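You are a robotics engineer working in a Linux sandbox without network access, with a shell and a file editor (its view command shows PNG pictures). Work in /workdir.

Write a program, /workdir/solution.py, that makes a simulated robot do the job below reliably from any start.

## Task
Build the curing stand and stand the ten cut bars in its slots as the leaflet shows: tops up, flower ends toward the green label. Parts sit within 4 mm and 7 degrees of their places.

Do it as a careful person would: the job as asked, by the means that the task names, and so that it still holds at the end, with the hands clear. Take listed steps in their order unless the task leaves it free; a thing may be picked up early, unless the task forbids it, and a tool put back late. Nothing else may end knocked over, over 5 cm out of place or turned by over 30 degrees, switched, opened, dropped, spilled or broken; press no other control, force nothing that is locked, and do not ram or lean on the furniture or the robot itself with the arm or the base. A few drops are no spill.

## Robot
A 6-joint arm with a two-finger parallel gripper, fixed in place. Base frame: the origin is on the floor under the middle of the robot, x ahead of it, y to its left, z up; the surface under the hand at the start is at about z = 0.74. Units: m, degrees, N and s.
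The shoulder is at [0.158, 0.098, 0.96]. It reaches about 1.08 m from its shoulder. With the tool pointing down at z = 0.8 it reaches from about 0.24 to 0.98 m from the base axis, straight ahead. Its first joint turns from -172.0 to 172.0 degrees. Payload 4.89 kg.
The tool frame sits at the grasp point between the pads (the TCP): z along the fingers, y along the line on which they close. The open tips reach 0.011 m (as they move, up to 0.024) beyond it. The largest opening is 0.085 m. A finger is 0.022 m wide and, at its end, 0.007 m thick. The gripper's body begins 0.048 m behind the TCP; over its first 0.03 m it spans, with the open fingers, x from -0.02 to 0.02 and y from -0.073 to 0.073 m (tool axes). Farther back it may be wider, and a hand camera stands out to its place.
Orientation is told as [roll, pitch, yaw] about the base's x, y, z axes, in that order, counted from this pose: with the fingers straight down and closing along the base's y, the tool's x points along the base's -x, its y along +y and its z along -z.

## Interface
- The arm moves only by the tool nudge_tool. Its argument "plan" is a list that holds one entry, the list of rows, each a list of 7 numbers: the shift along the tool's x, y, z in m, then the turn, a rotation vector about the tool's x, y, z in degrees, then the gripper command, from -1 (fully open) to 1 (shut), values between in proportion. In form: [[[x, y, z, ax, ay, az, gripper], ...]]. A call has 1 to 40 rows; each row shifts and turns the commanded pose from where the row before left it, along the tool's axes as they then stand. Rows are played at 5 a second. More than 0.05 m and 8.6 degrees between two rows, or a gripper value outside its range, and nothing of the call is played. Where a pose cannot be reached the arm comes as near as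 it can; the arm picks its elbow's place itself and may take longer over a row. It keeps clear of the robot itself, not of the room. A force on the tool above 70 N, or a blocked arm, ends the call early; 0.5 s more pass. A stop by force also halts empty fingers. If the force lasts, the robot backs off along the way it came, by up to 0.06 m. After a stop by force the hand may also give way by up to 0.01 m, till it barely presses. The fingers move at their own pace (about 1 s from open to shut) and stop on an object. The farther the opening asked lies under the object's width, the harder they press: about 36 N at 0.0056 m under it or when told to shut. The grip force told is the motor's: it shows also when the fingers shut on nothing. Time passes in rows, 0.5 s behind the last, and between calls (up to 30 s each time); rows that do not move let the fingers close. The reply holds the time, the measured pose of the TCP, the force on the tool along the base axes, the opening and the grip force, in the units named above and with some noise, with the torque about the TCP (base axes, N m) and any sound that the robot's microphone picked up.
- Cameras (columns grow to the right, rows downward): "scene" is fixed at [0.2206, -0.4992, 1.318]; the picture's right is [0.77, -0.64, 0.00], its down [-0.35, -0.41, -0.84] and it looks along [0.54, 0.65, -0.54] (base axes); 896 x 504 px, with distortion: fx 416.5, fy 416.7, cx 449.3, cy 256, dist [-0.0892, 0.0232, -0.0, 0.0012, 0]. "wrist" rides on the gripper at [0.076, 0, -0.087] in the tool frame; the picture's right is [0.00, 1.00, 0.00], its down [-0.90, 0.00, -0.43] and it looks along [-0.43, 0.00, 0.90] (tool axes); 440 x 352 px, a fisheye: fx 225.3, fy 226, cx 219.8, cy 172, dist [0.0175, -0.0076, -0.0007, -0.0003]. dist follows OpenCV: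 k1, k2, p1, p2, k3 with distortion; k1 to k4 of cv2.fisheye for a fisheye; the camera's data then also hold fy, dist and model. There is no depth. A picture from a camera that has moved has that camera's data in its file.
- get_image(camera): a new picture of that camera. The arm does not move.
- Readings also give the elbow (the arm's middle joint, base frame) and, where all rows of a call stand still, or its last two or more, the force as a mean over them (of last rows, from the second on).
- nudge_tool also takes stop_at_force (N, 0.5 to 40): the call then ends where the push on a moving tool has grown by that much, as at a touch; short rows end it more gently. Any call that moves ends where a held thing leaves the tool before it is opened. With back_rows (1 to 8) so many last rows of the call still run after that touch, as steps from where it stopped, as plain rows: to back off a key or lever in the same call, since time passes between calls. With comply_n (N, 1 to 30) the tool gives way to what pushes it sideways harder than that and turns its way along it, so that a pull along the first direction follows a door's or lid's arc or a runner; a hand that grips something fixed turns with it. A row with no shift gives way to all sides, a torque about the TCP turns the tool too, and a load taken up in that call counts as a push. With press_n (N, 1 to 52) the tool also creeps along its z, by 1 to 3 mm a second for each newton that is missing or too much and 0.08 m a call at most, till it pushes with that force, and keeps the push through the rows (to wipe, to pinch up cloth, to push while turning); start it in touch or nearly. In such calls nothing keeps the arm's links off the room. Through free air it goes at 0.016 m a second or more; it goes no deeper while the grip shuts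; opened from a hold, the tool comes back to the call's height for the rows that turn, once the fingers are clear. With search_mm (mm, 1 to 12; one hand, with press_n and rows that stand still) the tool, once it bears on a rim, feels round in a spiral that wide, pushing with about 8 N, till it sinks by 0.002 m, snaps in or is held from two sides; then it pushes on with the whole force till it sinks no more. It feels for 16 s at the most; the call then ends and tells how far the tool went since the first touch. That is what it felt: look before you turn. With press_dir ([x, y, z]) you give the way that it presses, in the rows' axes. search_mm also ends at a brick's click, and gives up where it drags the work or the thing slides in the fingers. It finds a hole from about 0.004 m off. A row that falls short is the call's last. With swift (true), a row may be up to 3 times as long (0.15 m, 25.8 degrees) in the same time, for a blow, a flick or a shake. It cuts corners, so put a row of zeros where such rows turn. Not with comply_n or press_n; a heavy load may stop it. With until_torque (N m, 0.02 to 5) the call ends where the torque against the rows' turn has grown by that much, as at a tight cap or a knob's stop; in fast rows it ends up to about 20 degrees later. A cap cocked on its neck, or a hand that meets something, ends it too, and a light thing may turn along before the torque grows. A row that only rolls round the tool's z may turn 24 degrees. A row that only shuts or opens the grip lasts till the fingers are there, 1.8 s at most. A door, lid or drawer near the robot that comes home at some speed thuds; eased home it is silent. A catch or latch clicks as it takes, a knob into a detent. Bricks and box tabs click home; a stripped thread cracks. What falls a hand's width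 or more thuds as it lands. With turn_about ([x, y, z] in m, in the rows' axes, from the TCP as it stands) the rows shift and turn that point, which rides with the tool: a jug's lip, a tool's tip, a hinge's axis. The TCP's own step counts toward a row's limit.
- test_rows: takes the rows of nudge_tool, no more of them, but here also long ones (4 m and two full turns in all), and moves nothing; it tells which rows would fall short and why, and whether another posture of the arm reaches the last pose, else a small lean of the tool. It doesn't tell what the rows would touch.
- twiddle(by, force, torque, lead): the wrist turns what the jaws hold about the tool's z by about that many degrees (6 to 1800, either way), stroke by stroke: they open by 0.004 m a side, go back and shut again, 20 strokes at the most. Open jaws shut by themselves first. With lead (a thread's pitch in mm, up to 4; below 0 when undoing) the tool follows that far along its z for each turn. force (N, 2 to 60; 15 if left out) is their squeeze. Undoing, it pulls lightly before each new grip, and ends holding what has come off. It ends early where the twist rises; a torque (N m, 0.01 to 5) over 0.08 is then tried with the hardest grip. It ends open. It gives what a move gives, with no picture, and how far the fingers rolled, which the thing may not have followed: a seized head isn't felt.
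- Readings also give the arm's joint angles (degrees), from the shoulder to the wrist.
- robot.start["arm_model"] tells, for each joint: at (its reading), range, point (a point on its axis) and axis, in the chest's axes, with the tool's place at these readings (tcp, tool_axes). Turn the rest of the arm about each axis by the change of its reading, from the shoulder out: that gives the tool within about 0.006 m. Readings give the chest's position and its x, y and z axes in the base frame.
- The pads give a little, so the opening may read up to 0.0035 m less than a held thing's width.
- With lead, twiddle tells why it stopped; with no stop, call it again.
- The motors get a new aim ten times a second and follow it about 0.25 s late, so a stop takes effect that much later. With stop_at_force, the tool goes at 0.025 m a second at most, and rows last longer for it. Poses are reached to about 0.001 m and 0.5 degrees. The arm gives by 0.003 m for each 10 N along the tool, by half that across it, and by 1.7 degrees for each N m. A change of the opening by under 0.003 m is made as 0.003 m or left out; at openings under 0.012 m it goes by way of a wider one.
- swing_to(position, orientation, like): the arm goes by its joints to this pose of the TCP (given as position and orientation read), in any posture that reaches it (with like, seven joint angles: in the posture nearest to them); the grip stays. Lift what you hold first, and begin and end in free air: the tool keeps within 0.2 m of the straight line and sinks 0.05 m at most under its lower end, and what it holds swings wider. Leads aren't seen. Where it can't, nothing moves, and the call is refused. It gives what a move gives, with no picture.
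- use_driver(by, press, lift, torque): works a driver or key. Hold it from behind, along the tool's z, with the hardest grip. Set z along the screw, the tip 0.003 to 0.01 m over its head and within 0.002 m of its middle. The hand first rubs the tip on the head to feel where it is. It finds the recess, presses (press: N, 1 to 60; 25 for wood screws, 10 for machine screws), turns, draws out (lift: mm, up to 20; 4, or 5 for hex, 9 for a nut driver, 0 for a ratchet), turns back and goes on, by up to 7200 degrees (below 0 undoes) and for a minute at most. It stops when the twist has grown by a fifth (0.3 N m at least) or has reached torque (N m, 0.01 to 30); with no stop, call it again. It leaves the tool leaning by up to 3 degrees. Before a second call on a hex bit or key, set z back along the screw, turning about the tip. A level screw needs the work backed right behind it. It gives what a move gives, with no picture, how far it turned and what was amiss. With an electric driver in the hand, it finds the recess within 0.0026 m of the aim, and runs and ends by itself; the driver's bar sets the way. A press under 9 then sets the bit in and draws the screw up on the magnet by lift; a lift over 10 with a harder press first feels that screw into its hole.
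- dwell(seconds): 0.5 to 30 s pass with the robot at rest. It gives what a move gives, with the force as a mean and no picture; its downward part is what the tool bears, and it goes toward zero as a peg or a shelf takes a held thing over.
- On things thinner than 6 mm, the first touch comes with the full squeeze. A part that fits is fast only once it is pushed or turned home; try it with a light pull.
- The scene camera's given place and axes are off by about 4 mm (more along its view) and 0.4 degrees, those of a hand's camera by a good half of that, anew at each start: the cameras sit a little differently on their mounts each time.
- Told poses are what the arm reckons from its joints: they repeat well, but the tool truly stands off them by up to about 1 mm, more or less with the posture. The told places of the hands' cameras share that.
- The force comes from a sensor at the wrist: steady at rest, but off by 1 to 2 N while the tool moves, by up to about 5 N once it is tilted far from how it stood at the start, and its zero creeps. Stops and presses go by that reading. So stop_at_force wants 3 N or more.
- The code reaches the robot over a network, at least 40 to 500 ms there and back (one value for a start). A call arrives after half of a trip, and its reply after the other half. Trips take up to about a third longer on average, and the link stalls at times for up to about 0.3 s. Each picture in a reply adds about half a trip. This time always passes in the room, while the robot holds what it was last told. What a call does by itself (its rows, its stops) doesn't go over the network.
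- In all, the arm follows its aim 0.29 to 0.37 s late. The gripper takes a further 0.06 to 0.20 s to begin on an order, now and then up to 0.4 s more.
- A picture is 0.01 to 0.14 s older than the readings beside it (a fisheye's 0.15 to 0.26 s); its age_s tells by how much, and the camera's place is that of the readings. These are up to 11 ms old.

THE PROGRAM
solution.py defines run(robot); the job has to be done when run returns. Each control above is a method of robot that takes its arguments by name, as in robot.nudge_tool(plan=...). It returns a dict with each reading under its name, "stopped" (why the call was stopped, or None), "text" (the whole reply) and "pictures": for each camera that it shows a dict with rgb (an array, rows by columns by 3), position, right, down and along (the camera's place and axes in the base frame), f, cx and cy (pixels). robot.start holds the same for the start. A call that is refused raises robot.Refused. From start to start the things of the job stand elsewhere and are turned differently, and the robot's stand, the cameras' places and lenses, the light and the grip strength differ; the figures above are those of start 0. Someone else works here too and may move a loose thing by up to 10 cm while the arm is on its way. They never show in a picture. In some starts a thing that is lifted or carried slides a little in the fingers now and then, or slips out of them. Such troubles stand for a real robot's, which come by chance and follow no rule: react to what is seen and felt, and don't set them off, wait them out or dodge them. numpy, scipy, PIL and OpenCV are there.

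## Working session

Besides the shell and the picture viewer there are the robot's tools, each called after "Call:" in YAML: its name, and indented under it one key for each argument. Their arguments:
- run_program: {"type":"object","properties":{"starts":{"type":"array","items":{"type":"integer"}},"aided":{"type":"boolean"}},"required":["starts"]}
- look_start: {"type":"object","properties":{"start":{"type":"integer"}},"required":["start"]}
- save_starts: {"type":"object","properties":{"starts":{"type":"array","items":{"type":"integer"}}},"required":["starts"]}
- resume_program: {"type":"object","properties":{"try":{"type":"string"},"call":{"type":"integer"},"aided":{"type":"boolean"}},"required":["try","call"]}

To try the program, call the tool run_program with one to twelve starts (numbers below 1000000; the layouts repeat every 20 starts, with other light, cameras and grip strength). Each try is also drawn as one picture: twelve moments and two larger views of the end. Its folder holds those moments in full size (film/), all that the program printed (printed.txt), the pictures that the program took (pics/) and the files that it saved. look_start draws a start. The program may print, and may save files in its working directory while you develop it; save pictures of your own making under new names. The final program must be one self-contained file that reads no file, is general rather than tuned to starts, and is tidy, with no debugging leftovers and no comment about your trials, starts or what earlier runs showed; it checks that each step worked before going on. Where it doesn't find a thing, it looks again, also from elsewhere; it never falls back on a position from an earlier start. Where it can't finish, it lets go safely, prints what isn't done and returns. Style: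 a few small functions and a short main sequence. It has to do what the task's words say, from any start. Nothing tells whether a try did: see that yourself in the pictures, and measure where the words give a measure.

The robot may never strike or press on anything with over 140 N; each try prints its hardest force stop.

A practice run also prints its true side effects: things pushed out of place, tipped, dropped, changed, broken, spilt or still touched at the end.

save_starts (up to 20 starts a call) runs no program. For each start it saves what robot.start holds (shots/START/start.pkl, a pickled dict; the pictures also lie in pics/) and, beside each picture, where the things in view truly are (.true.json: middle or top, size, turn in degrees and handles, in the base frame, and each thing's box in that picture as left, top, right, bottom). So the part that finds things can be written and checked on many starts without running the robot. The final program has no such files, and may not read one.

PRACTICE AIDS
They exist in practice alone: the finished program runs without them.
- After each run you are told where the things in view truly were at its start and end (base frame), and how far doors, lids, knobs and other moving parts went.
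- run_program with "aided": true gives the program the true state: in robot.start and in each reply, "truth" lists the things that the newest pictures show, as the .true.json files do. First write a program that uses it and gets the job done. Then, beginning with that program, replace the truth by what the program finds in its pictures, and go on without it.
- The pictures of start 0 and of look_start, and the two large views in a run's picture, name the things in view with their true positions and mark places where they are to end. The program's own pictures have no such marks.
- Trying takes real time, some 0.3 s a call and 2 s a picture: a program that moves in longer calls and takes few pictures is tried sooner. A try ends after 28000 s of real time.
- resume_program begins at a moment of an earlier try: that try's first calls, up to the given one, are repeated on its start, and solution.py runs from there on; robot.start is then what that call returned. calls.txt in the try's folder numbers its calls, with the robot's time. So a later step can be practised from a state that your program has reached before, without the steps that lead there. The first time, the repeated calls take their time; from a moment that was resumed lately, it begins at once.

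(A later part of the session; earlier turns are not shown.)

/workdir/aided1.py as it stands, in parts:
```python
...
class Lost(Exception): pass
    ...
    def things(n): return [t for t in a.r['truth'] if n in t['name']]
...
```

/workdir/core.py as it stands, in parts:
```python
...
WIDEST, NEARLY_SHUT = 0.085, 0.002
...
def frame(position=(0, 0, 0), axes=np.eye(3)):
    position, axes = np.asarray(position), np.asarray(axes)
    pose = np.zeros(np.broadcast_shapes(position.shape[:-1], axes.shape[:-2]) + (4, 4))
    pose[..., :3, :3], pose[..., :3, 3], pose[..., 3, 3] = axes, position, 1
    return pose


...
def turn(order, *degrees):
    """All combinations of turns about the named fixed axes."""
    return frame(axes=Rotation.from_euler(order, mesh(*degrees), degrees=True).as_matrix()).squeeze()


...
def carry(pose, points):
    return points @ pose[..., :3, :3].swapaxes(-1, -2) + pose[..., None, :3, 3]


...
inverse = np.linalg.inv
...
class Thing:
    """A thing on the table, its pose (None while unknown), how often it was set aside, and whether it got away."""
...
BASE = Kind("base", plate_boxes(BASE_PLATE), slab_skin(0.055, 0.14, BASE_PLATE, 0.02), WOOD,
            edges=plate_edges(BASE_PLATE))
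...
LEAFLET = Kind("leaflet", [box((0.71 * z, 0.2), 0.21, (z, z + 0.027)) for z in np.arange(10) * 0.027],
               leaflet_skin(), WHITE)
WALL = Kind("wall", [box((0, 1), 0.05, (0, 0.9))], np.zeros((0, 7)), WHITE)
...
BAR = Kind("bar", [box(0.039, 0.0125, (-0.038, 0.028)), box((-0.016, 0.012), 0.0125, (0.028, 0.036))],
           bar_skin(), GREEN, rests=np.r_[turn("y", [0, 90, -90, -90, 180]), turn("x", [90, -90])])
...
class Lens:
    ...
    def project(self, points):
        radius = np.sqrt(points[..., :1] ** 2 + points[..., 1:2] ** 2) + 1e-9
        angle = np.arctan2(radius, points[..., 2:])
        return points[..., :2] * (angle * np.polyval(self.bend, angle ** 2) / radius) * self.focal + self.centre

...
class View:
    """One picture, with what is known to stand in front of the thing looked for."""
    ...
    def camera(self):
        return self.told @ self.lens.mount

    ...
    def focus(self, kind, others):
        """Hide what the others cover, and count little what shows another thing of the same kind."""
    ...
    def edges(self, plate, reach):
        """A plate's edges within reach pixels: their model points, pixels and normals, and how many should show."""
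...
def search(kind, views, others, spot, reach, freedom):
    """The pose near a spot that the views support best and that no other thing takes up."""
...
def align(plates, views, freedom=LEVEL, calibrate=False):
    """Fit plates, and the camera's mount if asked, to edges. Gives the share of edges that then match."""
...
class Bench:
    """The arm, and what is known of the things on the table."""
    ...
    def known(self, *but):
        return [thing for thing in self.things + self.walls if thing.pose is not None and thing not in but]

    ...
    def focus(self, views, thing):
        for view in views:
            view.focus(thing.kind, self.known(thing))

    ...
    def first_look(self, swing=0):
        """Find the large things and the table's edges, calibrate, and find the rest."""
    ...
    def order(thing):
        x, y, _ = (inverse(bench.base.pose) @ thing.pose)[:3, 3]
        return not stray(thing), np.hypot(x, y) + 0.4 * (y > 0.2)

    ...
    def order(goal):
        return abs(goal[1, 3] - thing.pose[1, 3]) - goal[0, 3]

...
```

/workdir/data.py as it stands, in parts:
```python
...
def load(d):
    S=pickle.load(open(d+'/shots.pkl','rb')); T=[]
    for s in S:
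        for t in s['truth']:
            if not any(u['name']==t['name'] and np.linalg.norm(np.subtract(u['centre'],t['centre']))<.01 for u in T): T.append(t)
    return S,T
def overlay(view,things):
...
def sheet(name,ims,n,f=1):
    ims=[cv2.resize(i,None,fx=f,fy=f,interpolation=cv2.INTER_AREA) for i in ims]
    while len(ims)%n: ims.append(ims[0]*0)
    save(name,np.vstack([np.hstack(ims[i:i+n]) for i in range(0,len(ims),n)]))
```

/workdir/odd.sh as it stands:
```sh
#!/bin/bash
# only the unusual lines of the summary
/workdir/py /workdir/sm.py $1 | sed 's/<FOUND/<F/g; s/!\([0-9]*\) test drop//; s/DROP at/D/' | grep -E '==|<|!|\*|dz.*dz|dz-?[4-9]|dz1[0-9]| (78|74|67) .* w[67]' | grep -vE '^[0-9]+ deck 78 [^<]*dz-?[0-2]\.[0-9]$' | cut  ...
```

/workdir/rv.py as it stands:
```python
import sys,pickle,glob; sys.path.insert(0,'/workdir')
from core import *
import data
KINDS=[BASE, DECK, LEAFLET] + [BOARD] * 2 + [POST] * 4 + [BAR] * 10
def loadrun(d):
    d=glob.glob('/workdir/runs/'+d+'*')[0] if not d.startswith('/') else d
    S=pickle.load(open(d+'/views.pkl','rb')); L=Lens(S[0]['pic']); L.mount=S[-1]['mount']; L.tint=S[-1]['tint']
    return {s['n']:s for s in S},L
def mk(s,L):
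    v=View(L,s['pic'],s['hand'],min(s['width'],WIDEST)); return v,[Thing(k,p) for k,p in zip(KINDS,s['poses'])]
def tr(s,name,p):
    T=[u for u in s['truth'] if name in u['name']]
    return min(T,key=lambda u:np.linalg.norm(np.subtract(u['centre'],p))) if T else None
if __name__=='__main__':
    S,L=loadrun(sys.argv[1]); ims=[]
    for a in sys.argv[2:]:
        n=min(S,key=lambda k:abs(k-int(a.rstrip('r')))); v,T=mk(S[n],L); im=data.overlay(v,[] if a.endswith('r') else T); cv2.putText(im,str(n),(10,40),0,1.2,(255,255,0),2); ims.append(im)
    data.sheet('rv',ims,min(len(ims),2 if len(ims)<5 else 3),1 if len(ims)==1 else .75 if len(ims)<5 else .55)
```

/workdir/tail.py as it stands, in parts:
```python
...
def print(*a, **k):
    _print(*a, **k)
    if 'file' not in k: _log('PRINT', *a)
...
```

Call:
run_program:
  starts: [1008,1009,1006]
  aided: true

```text
start 1008: the program ran to its end; ended at 793 s after 360 calls; force stops 0; side effects: none; picture: runs/024_start1008/film.png
truly, at the start (base frame, m): curing stand base middle [0.632, 0.026, 0.756], turned -90.0 degrees; upper deck middle [0.478, 0.025, 0.753], turned -90.0 degrees; cut soap bar middle [0.54, 0.449, 0.788], turned -96.0 degrees; cut soap bar middle [0.534, 0.399, 0.788], turned -96.0 degrees; cut soap bar middle [0.529, 0.349, 0.788], turned -96.0 degrees; cut soap bar middle [0.523, 0.3, 0.788], turned -96.0 degrees; cut soap bar middle [0.517, 0.25, 0.788], turned -96.0 degrees; stand post middle [0.64, 0.377, 0.815], turned -96.0 degrees; stand post middle [0.632, 0.297, 0.815], turned -96.0 degrees; cut soap bar middle [0.581, -0.191, 0.788], turned -100.0 degrees; cut soap bar middle [0.572, -0.24, 0.788], turned -100.0 degrees; cut soap bar middle [0.563, -0.289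, 0.788], turned -100.0 degrees; cut soap bar middle [0.554, -0.338, 0.788], turned -100.0 degrees; cut soap bar middle [0.545, -0.388, 0.788], turned -100.0 degrees; stand post middle [0.676, -0.269, 0.815], turned -100.0 degrees; stand post middle [0.662, -0.348, 0.815], turned -100.0 degrees
truly, at the end (base frame, m): curing stand base middle [0.632, 0.029, 0.756], turned -90.0 degrees; upper deck middle [0.632, 0.03, 0.871], turned -90.0 degrees; cut soap bar middle [0.631, 0.121, 0.908], turned -90.0 degrees; cut soap bar middle [0.631, 0.075, 0.908], turned -90.0 degrees; cut soap bar middle [0.632, 0.031, 0.908], turned -90.0 degrees; cut soap bar middle [0.63, -0.015, 0.908], turned -90.0 degrees; cut soap bar middle [0.631, -0.06, 0.908], turned -90.0 degrees; stand post middle [0.591, 0.158, 0.808], turned -164.0 degrees; stand post middle [0.675, 0.157, 0.808], turned 14.0 degrees; cut soap bar middle [0.632, 0.12, 0.796], turned -90.0 degrees; cut soap bar middle [0.631, 0.075, 0.796], turned -90.0 degrees; cut soap bar middle [0.631, 0.03, 0.796], turned -90.0 degrees; cut soap bar middle [0.631, -0.015, 0.796], turned -90.0 degrees; cut soap bar middle [0.632, -0.06, 0.796], turned -90.0 degrees; stand post middle [0.673, -0.099, 0.808], turned -107.0 degrees; stand post middle [0.589, -0.099, 0.808], turned -158.0 degrees
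Looking again: stopped in row 17: the held thing left the tool; the commanded pose is now the measured one
Looking again: stopped in row 10: the held thing left the tool; the commanded pose is now the measured one
Looking again: the post does not go down
The stand is built and holds all ten bars.

start 1009: the program ran to its end; ended at 716 s after 310 calls; force stops 0; side effects: none; picture: runs/024_start1009/film.png
truly, at the start (base frame, m): curing stand base middle [0.757, -0.001, 0.756], turned -94.0 degrees; upper deck middle [0.583, 0.021, 0.753], turned -84.0 degrees; cut soap bar middle [0.658, 0.429, 0.788], turned -86.0 degrees; cut soap bar middle [0.662, 0.379, 0.788], turned -86.0 degrees; cut soap bar middle [0.666, 0.329, 0.788], turned -86.0 degrees; cut soap bar middle [0.669, 0.279, 0.788], turned -86.0 degrees; cut soap bar middle [0.673, 0.229, 0.788], turned -86.0 degrees; stand post middle [0.77, 0.377, 0.815], turned -86.0 degrees; stand post middle [0.776, 0.297, 0.815], turned -86.0 degrees; cut soap bar middle [0.637, -0.195, 0.788], turned -90.0 degrees; cut soap bar middle [0.637, -0.245, 0.788], turned -90.0 degrees; cut soap bar middle [0.637, -0.295, 0.788], turned -90.0 degrees; cut soap bar middle [0.637, -0.345, 0.788], turned -90.0 degrees; cut soap bar middle [0.637, -0.395, 0.788], turned -90.0 degrees; stand post middle [0.745, -0.255, 0.815], turned -90.0 degrees; stand post middle [0.745, -0.335, 0.815], turned -90.0 degrees
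truly, at the end (base frame, m): curing stand base middle [0.756, -0.001, 0.756], turned -94.0 degrees; upper deck middle [0.756, 0.0, 0.871], turned -94.0 degrees; cut soap bar middle [0.761, 0.089, 0.908], turned -94.0 degrees; cut soap bar middle [0.758, 0.044, 0.908], turned -94.0 degrees; cut soap bar middle [0.756, 0.0, 0.908], turned -93.0 degrees; cut soap bar middle [0.753, -0.045, 0.908], turned -94.0 degrees; cut soap bar middle [0.749, -0.09, 0.908], turned -94.0 degrees; stand post middle [0.722, 0.13, 0.808], turned -147.0 degrees; stand post middle [0.806, 0.124, 0.808], turned -56.0 degrees; cut soap bar middle [0.761, 0.089, 0.796], turned -94.0 degrees; cut soap bar middle [0.759, 0.044, 0.796], turned -94.0 degrees; cut soap bar middle [0.757, -0.001, 0.796], turned -94.0 degrees; cut soap bar middle [0.752, -0.046, 0.796], turned -94.0 degrees; cut soap bar middle [0.749, -0.09, 0.796], turned -94.0 degrees; stand post middle [0.789, -0.132, 0.808], turned -107.0 degrees; stand post middle [0.706, -0.126, 0.808], turned -113.0 degrees
Looking again: stopped in row 6: the held thing left the tool; the commanded pose is now the measured one
Looking again: stopped in row 5: the held thing left the tool; the commanded pose is now the measured one
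Looking again: stopped in row 6: the held thing left the tool; the commanded pose is now the measured one
The stand is built and holds all ten bars.

start 1006: the program ran to its end; ended at 685 s after 338 calls; force stops 0; side effects: none; picture: runs/024_start1006/film.png
truly, at the start (base frame, m): curing stand base middle [0.662, 0.123, 0.756], turned -84.0 degrees; upper deck middle [0.506, 0.118, 0.753], turned -89.0 degrees; cut soap bar middle [0.574, 0.528, 0.788], turned -96.0 degrees; cut soap bar middle [0.568, 0.478, 0.788], turned -96.0 degrees; cut soap bar middle [0.563, 0.428, 0.788], turned -96.0 degrees; cut soap bar middle [0.558, 0.378, 0.788], turned -96.0 degrees; cut soap bar middle [0.553, 0.329, 0.788], turned -96.0 degrees; stand post middle [0.675, 0.457, 0.815], turned -96.0 degrees; stand post middle [0.667, 0.377, 0.815], turned -96.0 degrees; cut soap bar middle [0.579, -0.098, 0.788], turned -105.0 degrees; cut soap bar middle [0.566, -0.146, 0.788], turned -105.0 degrees; cut soap bar middle [0.553, -0.194, 0.788], turned -105.0 degrees; cut soap bar middle [0.54, -0.243, 0.788], turned -105.0 degrees; cut soap bar middle [0.528, -0.291, 0.788], turned -105.0 degrees; stand post middle [0.668, -0.183, 0.815], turned -105.0 degrees; stand post middle [0.648, -0.261, 0.815], turned -105.0 degrees
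truly, at the end (base frame, m): curing stand base middle [0.661, 0.122, 0.756], turned -84.0 degrees; upper deck middle [0.661, 0.121, 0.871], turned -84.0 degrees; cut soap bar middle [0.653, 0.21, 0.908], turned -84.0 degrees; cut soap bar middle [0.658, 0.165, 0.908], turned -84.0 degrees; cut soap bar middle [0.662, 0.12, 0.908], turned -84.0 degrees; cut soap bar middle [0.665, 0.076, 0.908], turned -84.0 degrees; cut soap bar middle [0.671, 0.031, 0.908], turned -84.0 degrees; stand post middle [0.606, 0.245, 0.808], turned -164.0 degrees; stand post middle [0.689, 0.253, 0.808], turned -62.0 degrees; cut soap bar middle [0.652, 0.211, 0.796], turned -84.0 degrees; cut soap bar middle [0.656, 0.166, 0.796], turned -84.0 degrees; cut soap bar middle [0.661, 0.121, 0.796], turned -84.0 degrees; cut soap bar middle [0.666, 0.076, 0.796], turned -84.0 degrees; cut soap bar middle [0.671, 0.032, 0.796], turned -84.0 degrees; stand post middle [0.716, -0.001, 0.808], turned -121.0 degrees; stand post middle [0.633, -0.01, 0.808], turned -125.0 degrees
Looking again: the bar does not go down
Looking again: stopped in row 7: the held thing left the tool; the commanded pose is now the measured one
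The stand is built and holds all ten bars.
```

```bash
cd /workdir && ./odd.sh 024 330; cat mkresume.py; cat data.py | head -60; cat runs/023_start1008/pics/$(ls runs/023_start1008/pics | grep json | tail -1)
```

```text
== 024_start1006
60 bar 40 +44>-45 b.85(-3.9 -0.7) (1.3 0.1 0.1)t1 dz14.8 dz12.9 dz11.7 dz11.3 dz13.2 dz11.3 dz12.0 dz10.7 dz12.1 dz10.7 dz7.4 dz12.9 dz15.2 dz6.8 dz15.2 dz9.6 dz13.1 dz15.4 dz15.2 (2.1 -0.3 1.9)t84 > (0.3 0.2 2.3) r4.3 dz1.4
  !113 the bar does not go down <F bar(553 -195 789) e(-0.3 -1.5 0.5) tilt 90>
  !155 stopped in row 7: the held thing left the tool; the commanded pose is  <F bar(558 -222 762) e(-0.0 -0.4 0.7) tilt 90>
164 bar 78 +37>-50 w78.0 b.75(0.3 -1.2) (0.3 -0.7 -0.0)t4 dz13.6 dz11.5 dz13.3 dz13.5 dz0.7
281 bar 40 +50>-40 d.63(1.6 -0.6) (2.7 -0.2 2.7)t3 dz4.4
  !338 The stand is built and holds all ten bars. <cpu 67>
== 024_start1008
  !126 stopped in row 17: the held thing left the tool; the commanded pose is <F post(542 -96 750) e(-0.8 1.5 -0.8) tilt 93>
  !156 stopped in row 10: the held thing left the tool; the commanded pose is <F post(729 204 749) e(-0.6 1.0 0.6) tilt 90>
165 post 32 +16>-75 b.98(-1.3 1.6) (-0.4 0.3 1.2)t179 > (-0.4 0.3 -0.1) r-0.0 dz10.9 dz14.0 dz10.8 dz13.6 dz13.7 dz13.7 dz13.9 dz10.7 dz13.8 dz13.7 dz13.7 dz13.7 dz13.6 dz13.8 dz13.8 dz13.5 dz13.6 dz13.8 dz13.6 (-0.4 2.1 1.1)t92 > (0.4 -0.0 1.2) r0.0 dz0.1
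  !218 the post does not go down <F post(729 205 749) e(-0.6 1.2 0.7) tilt 90>
227 post 32 +16>-75 b.00(-1.5 1.5) (-0.4 0.2 1.8)t179 > (-0.4 0.2 0.3) r-0.0 dz14.1 dz14.2 dz14.2 dz0.1
323 bar 40 +55>-35 d.66(-0.9 0.5) (2.1 0.0 3.1)t3 dz14.9 dz15.1 dz5.1
339 bar 40 +50>-40 d.68(-0.8 1.4) (1.1 -0.4 3.2)t2 dz4.0
  !360 The stand is built and holds all ten bars. <cpu 70>
== 024_start1009
  !69 stopped in row 6: the held thing left the tool; the commanded pose is  <F bar(628 -296 789) e(-1.4 -0.6 1.1) tilt 90>
  !87 stopped in row 5: the held thing left the tool; the commanded pose is  <F bar(619 -295 789) e(-1.1 -0.1 1.1) tilt 90>
  !105 stopped in row 6: the held thing left the tool; the commanded pose is  <F bar(607 -296 789) e(-1.1 -1.0 1.2) tilt 90>
114 bar 40 +56>-35 b.95(-0.4 -0.9) (1.2 -0.5 1.0)t0 dz12.5 dz12.8 dz2.3
  !310 The stand is built and holds all ten bars. <cpu 64>
# mkresume.py RUN CALL -> /tmp/resume.py : dev tail that starts from the logged beliefs
from rv import *
S,L=loadrun(sys.argv[1]); n=int(sys.argv[2]); ns=sorted(S); s=S[min([k for k in ns if k>n]+[ns[-1]])]
V=[mk(S[k],L)[0] for k in ns[:6]]; T=mk(S[ns[18]],L)[1][:5]
for v in V: v.focus(WALL,T)
w,sp=read_table(V,T); l=lambda a: None if a is None else np.round(a,7).tolist()
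open('/tmp/resume.py','w').write(f'''
def _first(self, swing=0):
    for t, p in zip(self.things, {[l(p) for p in s['poses']]}):
        t.pose = None if p is None else np.array(p); t.fallen = t.kind is POST and (p is None or abs(p[2][2]) < .9)
    self.lens.mount, self.lens.tint = np.array({l(L.mount)}), np.float32({l(L.tint)})
    self.walls, self.spots = [Thing(WALL, np.array(p)) for p in {[l(t.pose) for t in w]}], np.array({l(sp)})
    self.take_stock([self.base.pose[:3, 3]])
Bench.first_look = _first
''')
from lib import *
import glob
SURV=sorted(glob.glob('/workdir/runs/007_start*')+glob.glob('/workdir/runs/011_start*'),key=lambda s:int(s.split('start')[-1]))
def load(d):
    S=pickle.load(open(d+'/shots.pkl','rb')); T=[]
    for s in S:
        for t in s['truth']:
            if not any(u['name']==t['name'] and np.linalg.norm(np.subtract(u['centre'],t['centre']))<.01 for u in T): T.append(t)
    return S,T
def overlay(view,things):
    import core as c
    im=cv2.resize(view.rgb,None,fx=2,fy=2,interpolation=cv2.INTER_CUBIC)
    for t in things:
        if t.pose is None: continue
        for lo,hi in (t.kind.boxes[::9] if t.kind.name=='leaflet' else t.kind.boxes[:2 if t.kind.name=='bar' else 1]):
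            V=c.mesh(*zip(lo,hi))
            for i in range(8):
                for b in (1,2,4):
                    if not i&b:
                        P=c.carry(c.inverse(view.camera)@t.pose,np.linspace(V[i],V[i|b],12))
                        if P[:,2].min()>-.05: cv2.polylines(im,[np.int32((view.lens.project(P)*2+.5)*16)],False,(255,0,255),1,cv2.LINE_AA,4)
    return im
def sheet(name,ims,n,f=1):
    ims=[cv2.resize(i,None,fx=f,fy=f,interpolation=cv2.INTER_AREA) for i in ims]
    while len(ims)%n: ims.append(ims[0]*0)
    save(name,np.vstack([np.hstack(ims[i:i+n]) for i in range(0,len(ims),n)]))
{"position": [0.7137, -0.4755, 1.0591], "right": [0.6713, 0.7411, -0.0002], "down": [0.5893, -0.5336, 0.6067], "along": [0.4496, -0.4073, -0.795], "f": 225.3, "cx": 219.8, "cy": 172.0, "fy": 226.0, "dist": [0.0175, -0.0076, -0.0007, -0.0003], "model": "fisheye", "age_s": 0.192}
```

```bash
cd /workdir && cat > pv.py <<'EOF'
# pv.py RUN [n...] : list or show raw pictures of a run
import sys,glob,json,cv2,numpy as np
d=glob.glob('/workdir/runs/'+sys.argv[1]+'*')[0]
F={int(f.split('/')[-1].split('_')[0]):f for f in glob.glob(d+'/pics/*wrist.png')}
if len(sys.argv)==2:
    print(' '.join('%d:(%.0f %.0f %.0f)'%(n,*np.multiply(json.load(open(F[n][:-3]+'json'))['position'],100)) for n in sorted(F)))
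else:
    ims=[]
    for a in sys.argv[2:]:
        n=min(F,key=lambda k:abs(k-int(a))); im=cv2.imread(F[n]); cv2.putText(im,str(n),(5,20),0,.6,(0,255,255),1); ims.append(im)
    k=1 if len(ims)==1 else 2 if len(ims)<5 else 3
    while len(ims)%k: ims.append(ims[0]*0)
    im=np.vstack([np.hstack(ims[i:i+k]) for i in range(0,len(ims),k)]); f={1:2,2:1.4,3:1}[k]
    cv2.imwrite('/workdir/v/pv.png',cv2.resize(im,None,fx=f,fy=f,interpolation=cv2.INTER_CUBIC))
EOF
./py pv.py 023_start1008
```

```text
0:(48 7 111) 2:(71 43 117) 5:(52 32 117) 7:(50 0 117) 10:(71 -11 117) 12:(71 -43 117) 15:(52 -30 117) 18:(68 -8 101) 20:(48 -11 101) 23:(41 8 101) 25:(61 17 101) 28:(72 31 101) 30:(56 18 101) 33:(40 32 101) 35:(54 50 101) 38:(71 -19 101) 40:(49 -18 101) 43:(46 -38 101) 45:(65 -44 101) 49:(44 -16 84) 53:(44 -16 78) 56:(63 12 98) 65:(43 -21 89) 68:(44 -21 83) 71:(67 7 97) 79:(43 -26 89) 83:(43 -26 83) 85:(67 3 97) 99:(41 -31 85) 102:(41 -31 80) 105:(64 -2 98) 150:(41 -31 83) 159:(65 -24 101) 161:(43 -20 101) 163:(38 -40 101) 165:(57 -48 101) 169:(45 -32 93) 172:(45 -32 87) 175:(57 -21 95) 182:(57 -36 97) 186:(57 -36 91) 188:(56 -1 96) 200:(40 -36 85) 203:(40 -36 79) 206:(63 -6 98) 213:(75 -7 101) 216:(55 -10 101) 218:(48 9 101) 220:(68 18 101) 223:(61 -22 100) 227:(61 -22 94) 229:(61 -6 97) 236:(61 -29 100) 240:(61 -29 94) 242:(55 -3 97) 249:(56 27 100) 253:(56 27 94) 259:(81 9 101) 261:(62 1 101) 263:(52 19 101) 266:(70 32 101) 268:(71 43 117) 270:(52 32 117) 272:(50 0 117) 274:(71 -11 117) 276:(71 -43 117) 278:(52 -30 117) 281:(91 10 106) 283:(70 4 101) 285:(59 21 101) 287:(77 35 101) 289:(88 28 101) 291:(66 33 101) 293:(60 13 101) 296:(78 4 101) 299:(56 38 100) 302:(56 38 94) 304:(62 11 97) 312:(70 32 101) 314:(52 18 101) 316:(62 1 101) 318:(81 8 101) 320:(71 42 117) 322:(52 32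 117) 324:(50 0 117) 327:(71 -11 117) 329:(71 -43 117) 331:(53 -30 117) 333:(74 -22 101) 335:(52 -16 101) 337:(45 -36 101) 339:(63 -45 101) 342:(52 -29 117) 344:(69 -43 117) 346:(69 -11 117) 348:(50 1 117) 350:(52 33 117) 352:(72 43 117) 354:(68 -59 105) 356:(65 -43 101) 358:(54 -60 101) 361:(70 -56 105) 363:(75 -59 104) 365:(74 -47 106) 367:(56 -61 101) 369:(71 -57 105) 372:(68 -58 105) 374:(78 -45 101) 376:(58 -48 101) 378:(55 -70 106) 380:(59 -74 103) 382:(46 -62 101) 384:(62 -49 101) 386:(66 -65 104) 388:(53 -27 117) 390:(68 -42 117) 393:(68 -10 117) 395:(51 3 117) 397:(53 35 117) 399:(73 43 117) 401:(79 49 101) 403:(58 42 101) 405:(63 22 101) 407:(83 24 101) 409:(75 42 117) 412:(53 36 117) 414:(52 4 117) 416:(67 -10 117) 418:(67 -42 117) 420:(53 -26 117) 422:(70 4 101) 424:(59 21 101) 426:(74 35 101) 428:(81 33 103) 431:(83 45 101) 433:(61 43 101) 435:(62 22 101) 437:(82 19 101) 439:(76 42 117) 441:(54 37 117) 443:(52 5 117) 445:(66 -9 117) 447:(66 -41 117) 449:(54 -25 117) 451:(71 -48 106)
```

```bash
cd /workdir && ./py pv.py 023_start1008 259 261 263 266 281 283 285 287 289
```

```text
(no output)
```

View /workdir/v/pv.png

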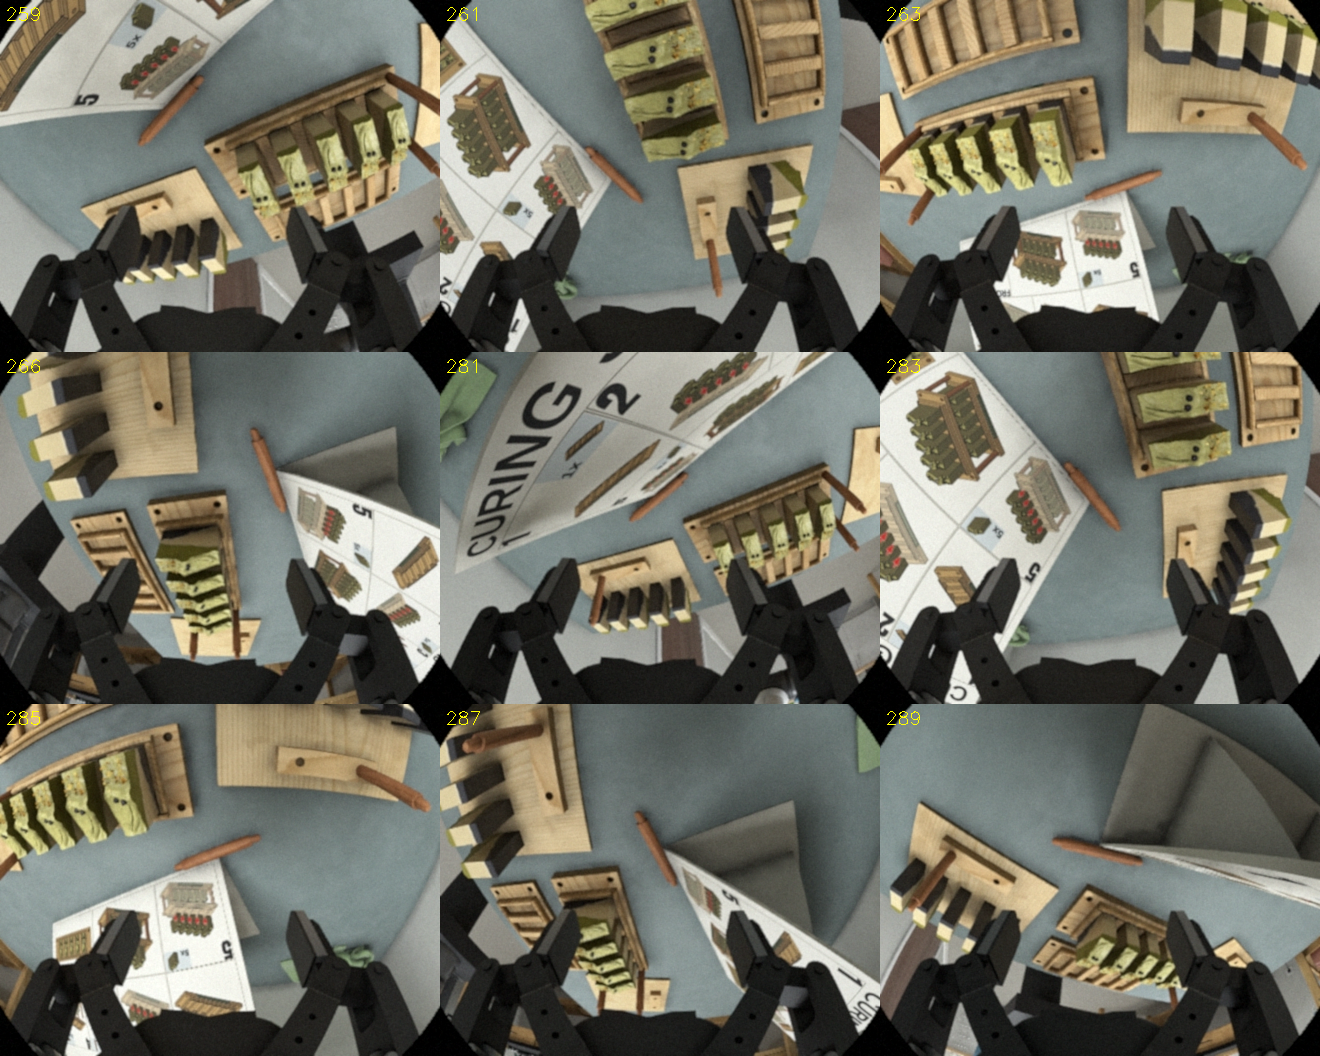

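```bash
cd /workdir && cat > replay.py <<'EOF'
# offline replay of the vision on the saved pictures of any run
import sys,glob,json,pickle,time; sys.path.insert(0,'/workdir')
from core import *
import core,data
CAM=frame((.076,0,-.087),np.array([[0,1,0],[-.9026,0,-.4305],[-.4305,0,.9026]]).T)
def pics(run):
    d=glob.glob('/workdir/runs/'+run+'*')[0]; P={}
    for f in sorted(glob.glob(d+'/pics/*wrist.png')):
        p=json.load(open(f[:-3]+'json')); p['file']=f; P[int(f.split('/')[-1].split('_')[0])]=p
    return P
class RB(Bench):
    def __init__(s,run):
        s.P=pics(run); s.order=sorted(s.P); s.at=1
        class R: start=dict(position=[.6,0,1.05],orientation=[0,0,0],grip_width=.085,pictures=dict(wrist=s.pic(0)))
        Bench.__init__(s,R)
    def pic(s,n):
        p=s.P[n]; p['rgb']=cv2.imread(p['file'])[...,::-1].copy(); return p
    def view(s,n,w=WIDEST):
        p=s.pic(n); told=frame(p['position'],np.array([p[a] for a in ('right','down','along')]).T)
        v=View(s.lens,p,told@inverse(CAM),w); v.n=n; v.tool=told@inverse(CAM); return v
    def seek(s,n): s.at=s.order.index(n)
    def take(s,k): s.at+=k; s.last=[s.view(n) for n in s.order[s.at-k:s.at]]; return s.last
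    def overview(s,*a): return s.take(6)
    def orbit(s,*a): return s.take(4)
    def show(s,views,name='rv'):
        ims=[data.overlay(v,s.known()) for v in views]
        for i,v in zip(ims,views): cv2.putText(i,str(v.n),(10,40),0,1.2,(255,255,0),2)
        data.sheet(name,ims,min(len(ims),2 if len(ims)<5 else 3),1 if len(ims)==1 else .75 if len(ims)<5 else .55)
def truth(layout,name):
    for k in range(layout%20,80,20):
        for c in ('scene','wrist'):
            for t in json.load(open(f'/workdir/shots/{k}/pics/000_{c}.true.json'))['things']:
                if name in t['name']: return t
def st(t): return t.kind.name+(' ?' if t.pose is None else '(%.0f %.0f %.0f; %.0f %.0f %.0f)'%(*t.pose[:3,3]*1e3,*Rotation.from_matrix(t.pose[:3,:3]).as_rotvec(degrees=True)))
EOF
cat > /tmp/a.py <<'EOF'
from replay import *
for d in sorted(glob.glob('/workdir/runs/02[23]_*')):
    r=d.split('/')[-1]; b=RB(r); b.first_look(); L=b.things[2]; t=truth(int(r.split('start')[1]),'leaflet')
    pickle.dump(([t.pose for t in b.things],b.lens.mount,b.lens.tint,[w.pose for w in b.walls],b.spots,b.at),open(f'/tmp/fl_{r}.pkl','wb'))
    T=frame(t['centre'])@turn('z',t['yaw']+90); e=inverse(T)@L.pose
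    print(r,np.round(e[:3,3]*1e3,1),np.round(np.degrees(np.arctan2(e[1,0],e[0,0])),1),t['size'],b.at,flush=True)
EOF
./py /tmp/a.py
```

```text
Traceback (most recent call last):
  File "/tmp/a.py", line 5, in <module>
    T=frame(t['centre'])@turn('z',t['yaw']+90); e=inverse(T)@L.pose
            ~^^^^^^^^^^
TypeError: 'NoneType' object is not subscriptable
```

```bash
cd /workdir && grep -l leaflet shots/*/pics/*.true.json | head; cat > /tmp/b.py <<'EOF'
import pickle,glob,json
R={}
for f in glob.glob('/workdir/runs/*/views.pkl')+glob.glob('/workdir/runs/*/shots.pkl'):
    k=int(f.split('start')[1].split('/')[0])%20
    if k in R: continue
    try:
      for s in pickle.load(open(f,'rb')):
        for t in s['truth']:
            if 'leaflet' in t['name']: R.setdefault(k,t)
    except Exception as e: pass
for k in sorted(R): print(k,R[k]['centre'],R[k]['yaw'],R[k]['size'])
json.dump(R,open('/workdir/leaf.json','w'))
EOF
./py /tmp/b.py
cat > /tmp/a.py <<'EOF'
from replay import *
R=json.load(open('/workdir/leaf.json'))
for d in sorted(glob.glob('/workdir/runs/02[23]_*')):
    r=d.split('/')[-1]; b=RB(r); b.first_look(); L=b.things[2]; t=R.get(str(int(r.split('start')[1])%20))
    pickle.dump(([t.pose for t in b.things],b.lens.mount,b.lens.tint,[w.pose for w in b.walls],b.spots,b.at),open(f'/tmp/fl_{r}.pkl','wb'))
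    if not t: continue
    T=frame(t['centre'])@turn('z',t['yaw']+90); e=inverse(T)@L.pose
    print(r,np.round(e[:3,3]*1e3,1),np.round(np.degrees(np.arctan2(e[1,0],e[0,0])),1),t['size'],b.at,flush=True)
EOF
./py /tmp/a.py
```

```text
(no output)
```

```bash
cd /workdir && cat >> replay.py <<'EOF'
def loaded(r):
    b=RB(r); P,b.lens.mount,b.lens.tint,W,b.spots,b.at=pickle.load(open(f'/tmp/fl_{r}.pkl','rb'))
    for t,p in zip(b.things,P): t.pose=p
    b.walls=[Thing(WALL,w) for w in W]; return b
EOF
cat > /tmp/a.py <<'EOF'
from replay import *
b=loaded('023_start1011'); T=frame((1.119,-.087,.873))@turn('z',-8); print(st(Thing(LEAFLET,inverse(T)@b.things[2].pose)))
b=loaded('023_start1008'); print(*map(st,b.things))
for t in b.things[5:]: t.pose=None
b.show([b.view(n) for n in (259,263,287,289)])
EOF
./py /tmp/a.py
```

```text
leaflet(-90 -1 -133; 0 0 1)
base(632 27 740; 0 0 -0) deck(478 26 740; 0 0 -0) leaflet(814 -18 740; 0 0 19) board(595 -294 740; 0 0 -10) board(561 346 740; 0 0 -7) post(640 378 815; 0 0 -173) post(631 298 815; 1 -0 -159) post(661 -347 815; -0 0 95) post(676 -268 815; -0 -0 46) bar(521 301 789; -4 -90 -5) bar(532 400 789; -5 -90 -6) bar(527 351 789; -3 -90 -7) bar(516 251 788; -4 -90 -4) bar(538 450 789; -5 -90 -6) bar(560 -288 790; -9 -89 -7) bar(552 -337 789; -7 -89 -10) bar(570 -239 789; -10 -89 -6) bar(543 -385 788; -7 -90 -9) bar(579 -190 788; -9 -89 -6)
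```

View /workdir/v/rv.png

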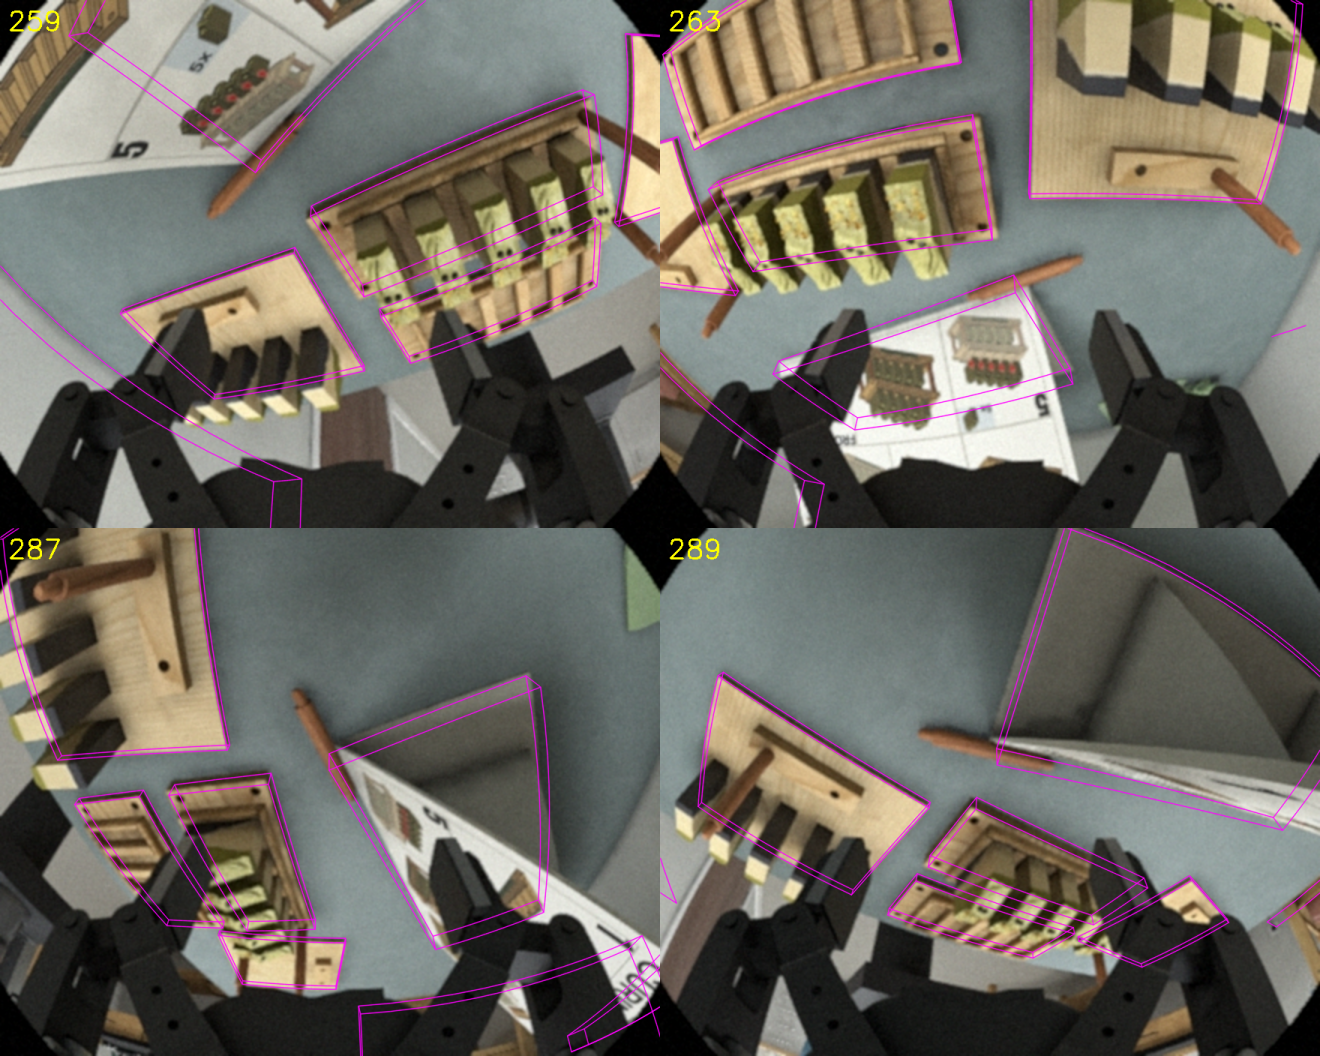

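```bash
cd /workdir && grep -nE "align|aim" runs/024_start1006/log.txt | head -8 | cut -c1-150; cat > /tmp/a.py <<'EOF'
from rv import *
S,L=loadrun('024_start1006'); ns=sorted(S); ims=[]
for n in [k for k in ns if 'track' in S[k]][:2]:
    v,T=mk(S[n],L); base=T[0]; held=[t for t in T[9:]]
    k,p,f=S[n]['track']; v.focus(BASE,[t for t in T[1:] if t.pose is not None]+[Thing(BAR,v.camera@p)])
    pts,px,nr,sh=v.edges(base,7); q=L.project(carry(inverse(v.camera)@base.pose,pts))
    im=cv2.resize(v.rgb,None,fx=3,fy=3,interpolation=cv2.INTER_CUBIC)
    for a,c in zip(q,px): cv2.line(im,np.int32(a*3+1),np.int32(c*3+1),(0,0,255),1); cv2.circle(im,np.int32(a*3+1),1,(255,0,0),-1)
    ims.append(im[100:750]); p0=base.pose; print(n,align([base],[v]),(base.pose-p0)[:3,3]*1e3,sh)
data.sheet('rv',ims,1)
EOF
./py /tmp/a.py
```

```text
1:[20 39]   align 0.96 10 base(663 122 756) e(1.0 -1.3 0.0) tilt 0/0.0 dyaw 0.0
24:[44 102]   align 0.95 1 base(663 121 756) e(1.2 -1.6 0.0) tilt 0/0.0 dyaw -0.1
25:[44 102]   aim (0.8 -0.1 0.5) tilt 1 
32:[56 126]   align 0.97 1 base(663 121 756) e(0.9 -0.8 0.0) tilt 0/0.0 dyaw 0.0
33:[56 126]   aim (0.4 0.1 0.1) tilt 1 
40:[68 151]   align 0.85 1 base(658 121 756) e(-3.9 -0.7 0.0) tilt 0/0.0 dyaw 2.1
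41:[68 151]   aim (1.3 0.1 0.1) tilt 1 
62:[108 220]   aim (2.1 -0.3 1.9) tilt 84 > (0.3 0.2 2.3) r4.3
44 0.95 [ 0.25393547 -0.28765323  0.        ] 100
56 0.9714285714285714 [-0.29483384 -0.18676317  0.        ] 69
```

View /workdir/v/rv.png

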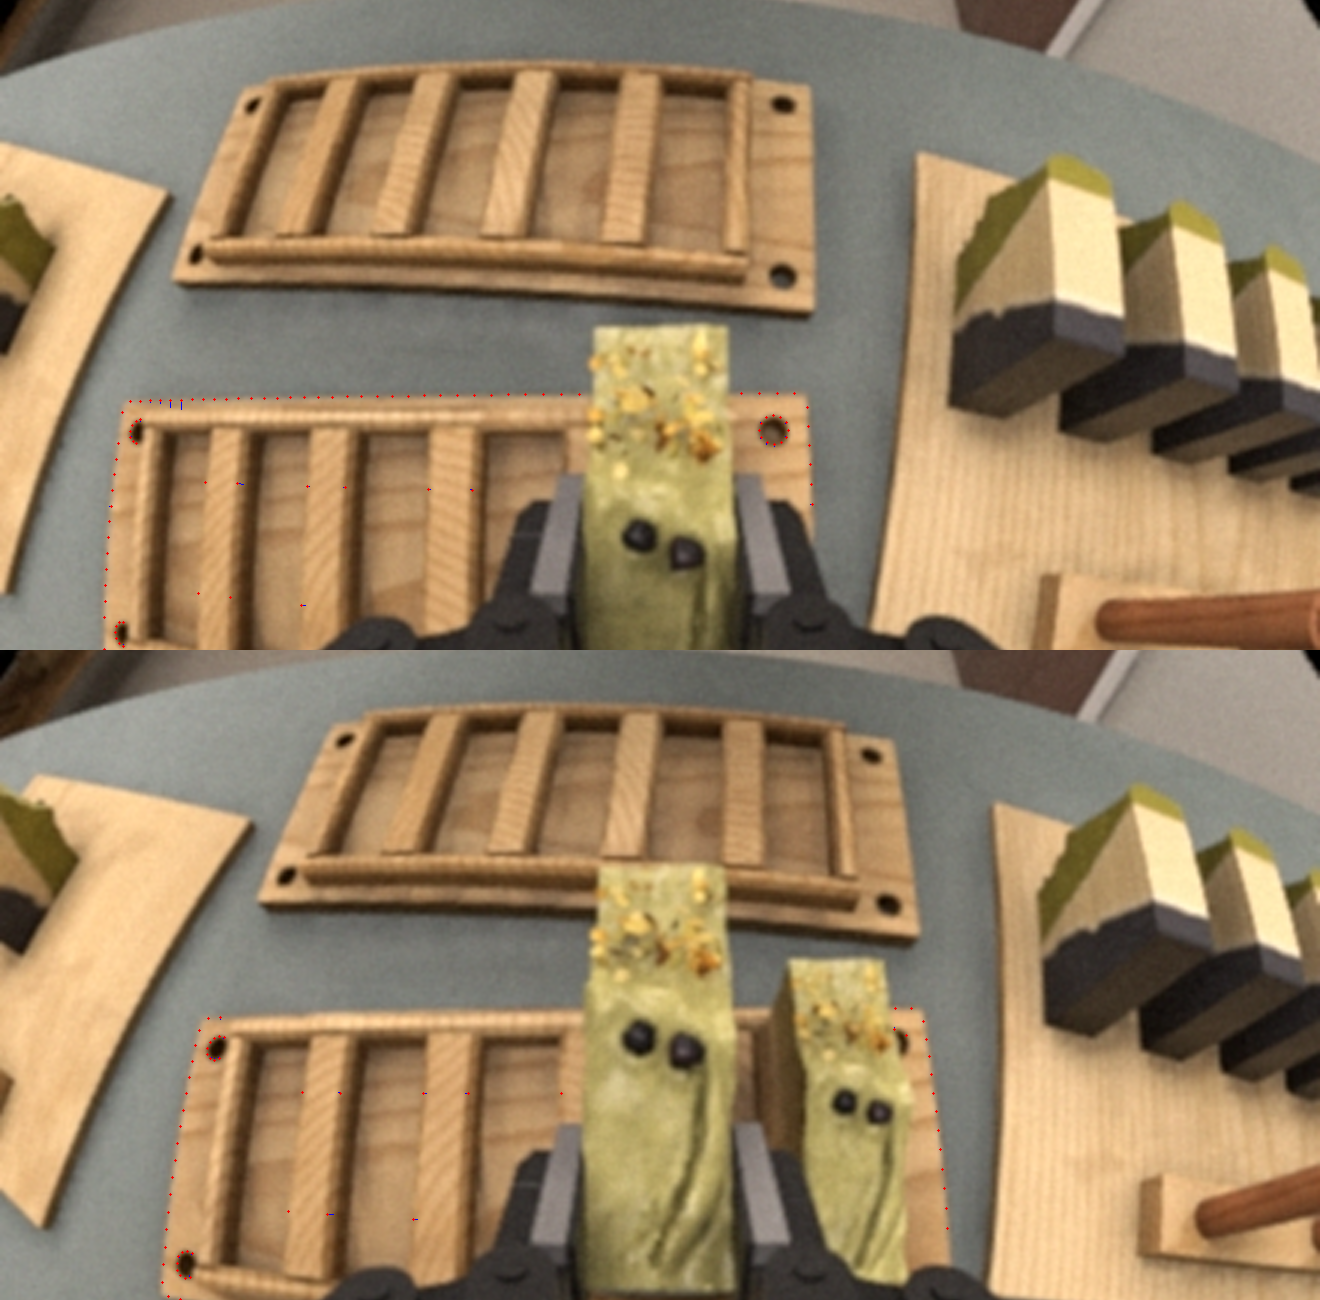

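```bash
cd /workdir && cat > /tmp/a.py <<'EOF'
import glob,re,collections
C=collections.defaultdict(collections.Counter)
for d in sorted(glob.glob('/workdir/runs/*/log.txt')):
    if int(d.split('/')[-2][:3])<16: continue
    cur=None
    for l in open(d):
        if '] choose' in l: cur=[re.search(r"\('(\w+)",l)[1],l.strip().split()[-1][:-1],[],'','']
        elif cur and '  align' in l and not cur[2]: cur[3]=l.split('align')[1].strip()
        elif cur and '  aim' in l and not cur[2]: cur[4]=l.split('aim')[1].strip()
        elif cur and ' touch ' in l: cur[2].append(float(l.split('dz')[1].split()[0]))
        elif cur and ('] placed' in l or 'PRINT' in l):
            if cur[2] and cur[1]!='None':
                C[cur[0],cur[1]][len(cur[2])]+=1
                if len(cur[2])>1: print(d.split('/')[-2][1:3]+'_'+d.split('/')[-2][9:],l.split()[0][1:],cur[0],len(cur[2]),re.sub(r' 1 (\w)\w+\(.*?\) e| tilt \S+ dyaw',r' \1',cur[3]),cur[4].replace(' tilt ','t'))
            cur=None
for k in C: print(k,sorted(C[k].items()))
EOF
python3 /tmp/a.py
```

```text
16_1 110 bar 6 0.90 b(1.0 -0.7 0.0)  0.1 (3.4 -0.2 1.7)t4
16_3 104 bar 3 0.97 b(0.9 1.0 -0.0)  -0.3 (-0.0 -0.1 1.3)t1
16_3 120 bar 3 0.62 b(-3.4 0.8 -0.0)  -2.1 (0.7 -0.1 1.2)t1
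16_5 65 bar 3 0.96 b(1.0 -1.7 0.0)  0.0 (13.0 -1.8 5.2)t7 > (-0.8 -0.9 -1.5) r-6.5
16_5 192 post 3 1.00 b(-0.1 -0.3 -0.0)  0.2 (-1.4 -0.7 0.1)t179 > (-1.4 -0.7 2.6) r-0.0
16_6 58 bar 7 0.96 b(1.3 -0.1 0.0)  0.2 (-0.7 0.7 3.9)t5 > (-4.3 0.4 -4.2) r-2.1
16_6 180 bar 3 1.00 b(0.3 0.1 0.0)  -0.0 (-0.9 0.8 0.6)t2 > (-1.2 0.8 -3.2) r-4.3
17_2 210 bar 10 0.85 b(-0.1 -1.1 0.0)  0.3 (-0.7 0.7 2.2)t6
17_2 346 post 8 1.00 b(-1.3 2.4 -0.0)  -0.1 (-2.2 2.8 1.2)t1 > (-2.1 2.6 -1.3) r5.7
17_2 398 post 10 0.35 b(-1.1 -1.8 -0.0)  0.2 (2.8 -0.9 -0.6)t177 > (2.8 -0.9 -0.3) r-0.0
17_2 638 bar 3 0.89 b(-0.3 -1.0 -0.0)  0.1 (-2.6 0.3 0.0)t0
17_2 740 bar 4 0.94 b(-0.4 -1.3 -0.0)  -0.1 (-0.6 -0.6 0.1)t0
17_2 780 bar 3 0.95 b(-0.1 -1.6 -0.0)  -0.1 (-0.6 -0.5 -0.3)t1
17_4 156 post 2 0.88 b(2.1 -0.1 0.0)  -0.1 (0.6 0.8 2.3)t1 > (0.6 0.8 0.2) r-2.9
20_10 99 bar 2 0.94 b(0.9 0.7 -0.0)  0.5 (18.6 0.1 0.4)t1 > (-1.4 0.3 -3.4) r0.9
20_10 142 post 3 1.00 b(1.2 1.6 -0.0)  -0.3 (1.4 -1.9 -1.6)t1 > (1.4 -2.0 -0.7) r0.0
20_12 135 post 2 0.85 b(1.0 0.7 0.0)  -0.6 (-1.5 0.6 -1.0)t180 > (-1.5 0.6 1.2) r-0.0
20_9 87 bar 2 0.87 b(-0.4 -1.2 -0.0)  0.7 (19.3 -0.6 1.8)t1 > (-1.9 0.8 -3.1) r1.3
20_9 170 post 2 0.86 b(0.0 -2.3 -0.0)  -0.3 (0.2 -0.9 -1.6)t180 > (0.2 -0.9 -0.9) r-0.0
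20_9 217 post 17 0.83 b(0.5 -0.7 -0.0)  -0.3 (2.6 1.5 15.9)t5 > (2.7 1.5 -0.3) r-0.0
21_2 110 post 2 0.39 b(-1.3 -0.5 0.0)  0.1 (-0.4 0.2 1.0)t1 > (-0.4 0.2 0.8) r0.0
24_1006 113 bar 20 0.85 b(-3.9 -0.7 0.0)  2.1 (1.3 0.1 0.1)t1
24_1006 181 bar 5 0.75 b(0.3 -1.2 0.0)  0.1 (0.3 -0.7 -0.0)t4
24_1008 218 post 20 0.98 b(-1.3 1.6 0.0)  -0.5 (-0.4 0.3 1.2)t179 > (-0.4 0.3 -0.1) r-0.0
24_1008 243 post 4 1.00 b(-1.5 1.5 0.0)  -0.4 (-0.4 0.2 1.8)t179 > (-0.4 0.2 0.3) r-0.0
24_1008 337 bar 3 0.66 d(-0.9 0.5 0.0)  -0.3 (2.1 0.0 3.1)t3
24_1009 128 bar 3 0.95 b(-0.4 -0.9 -0.0)  0.4 (1.2 -0.5 1.0)t0
('bar', "'base'") [(1, 59), (2, 2), (3, 7), (4, 1), (5, 1), (6, 1), (7, 1), (10, 1), (20, 1)]
('post', "'base'") [(1, 39), (2, 4), (3, 2), (4, 1), (8, 1), (10, 1), (17, 1), (20, 1)]
('deck', "'base'") [(1, 10)]
('bar', "'deck'") [(1, 50), (3, 1)]
```

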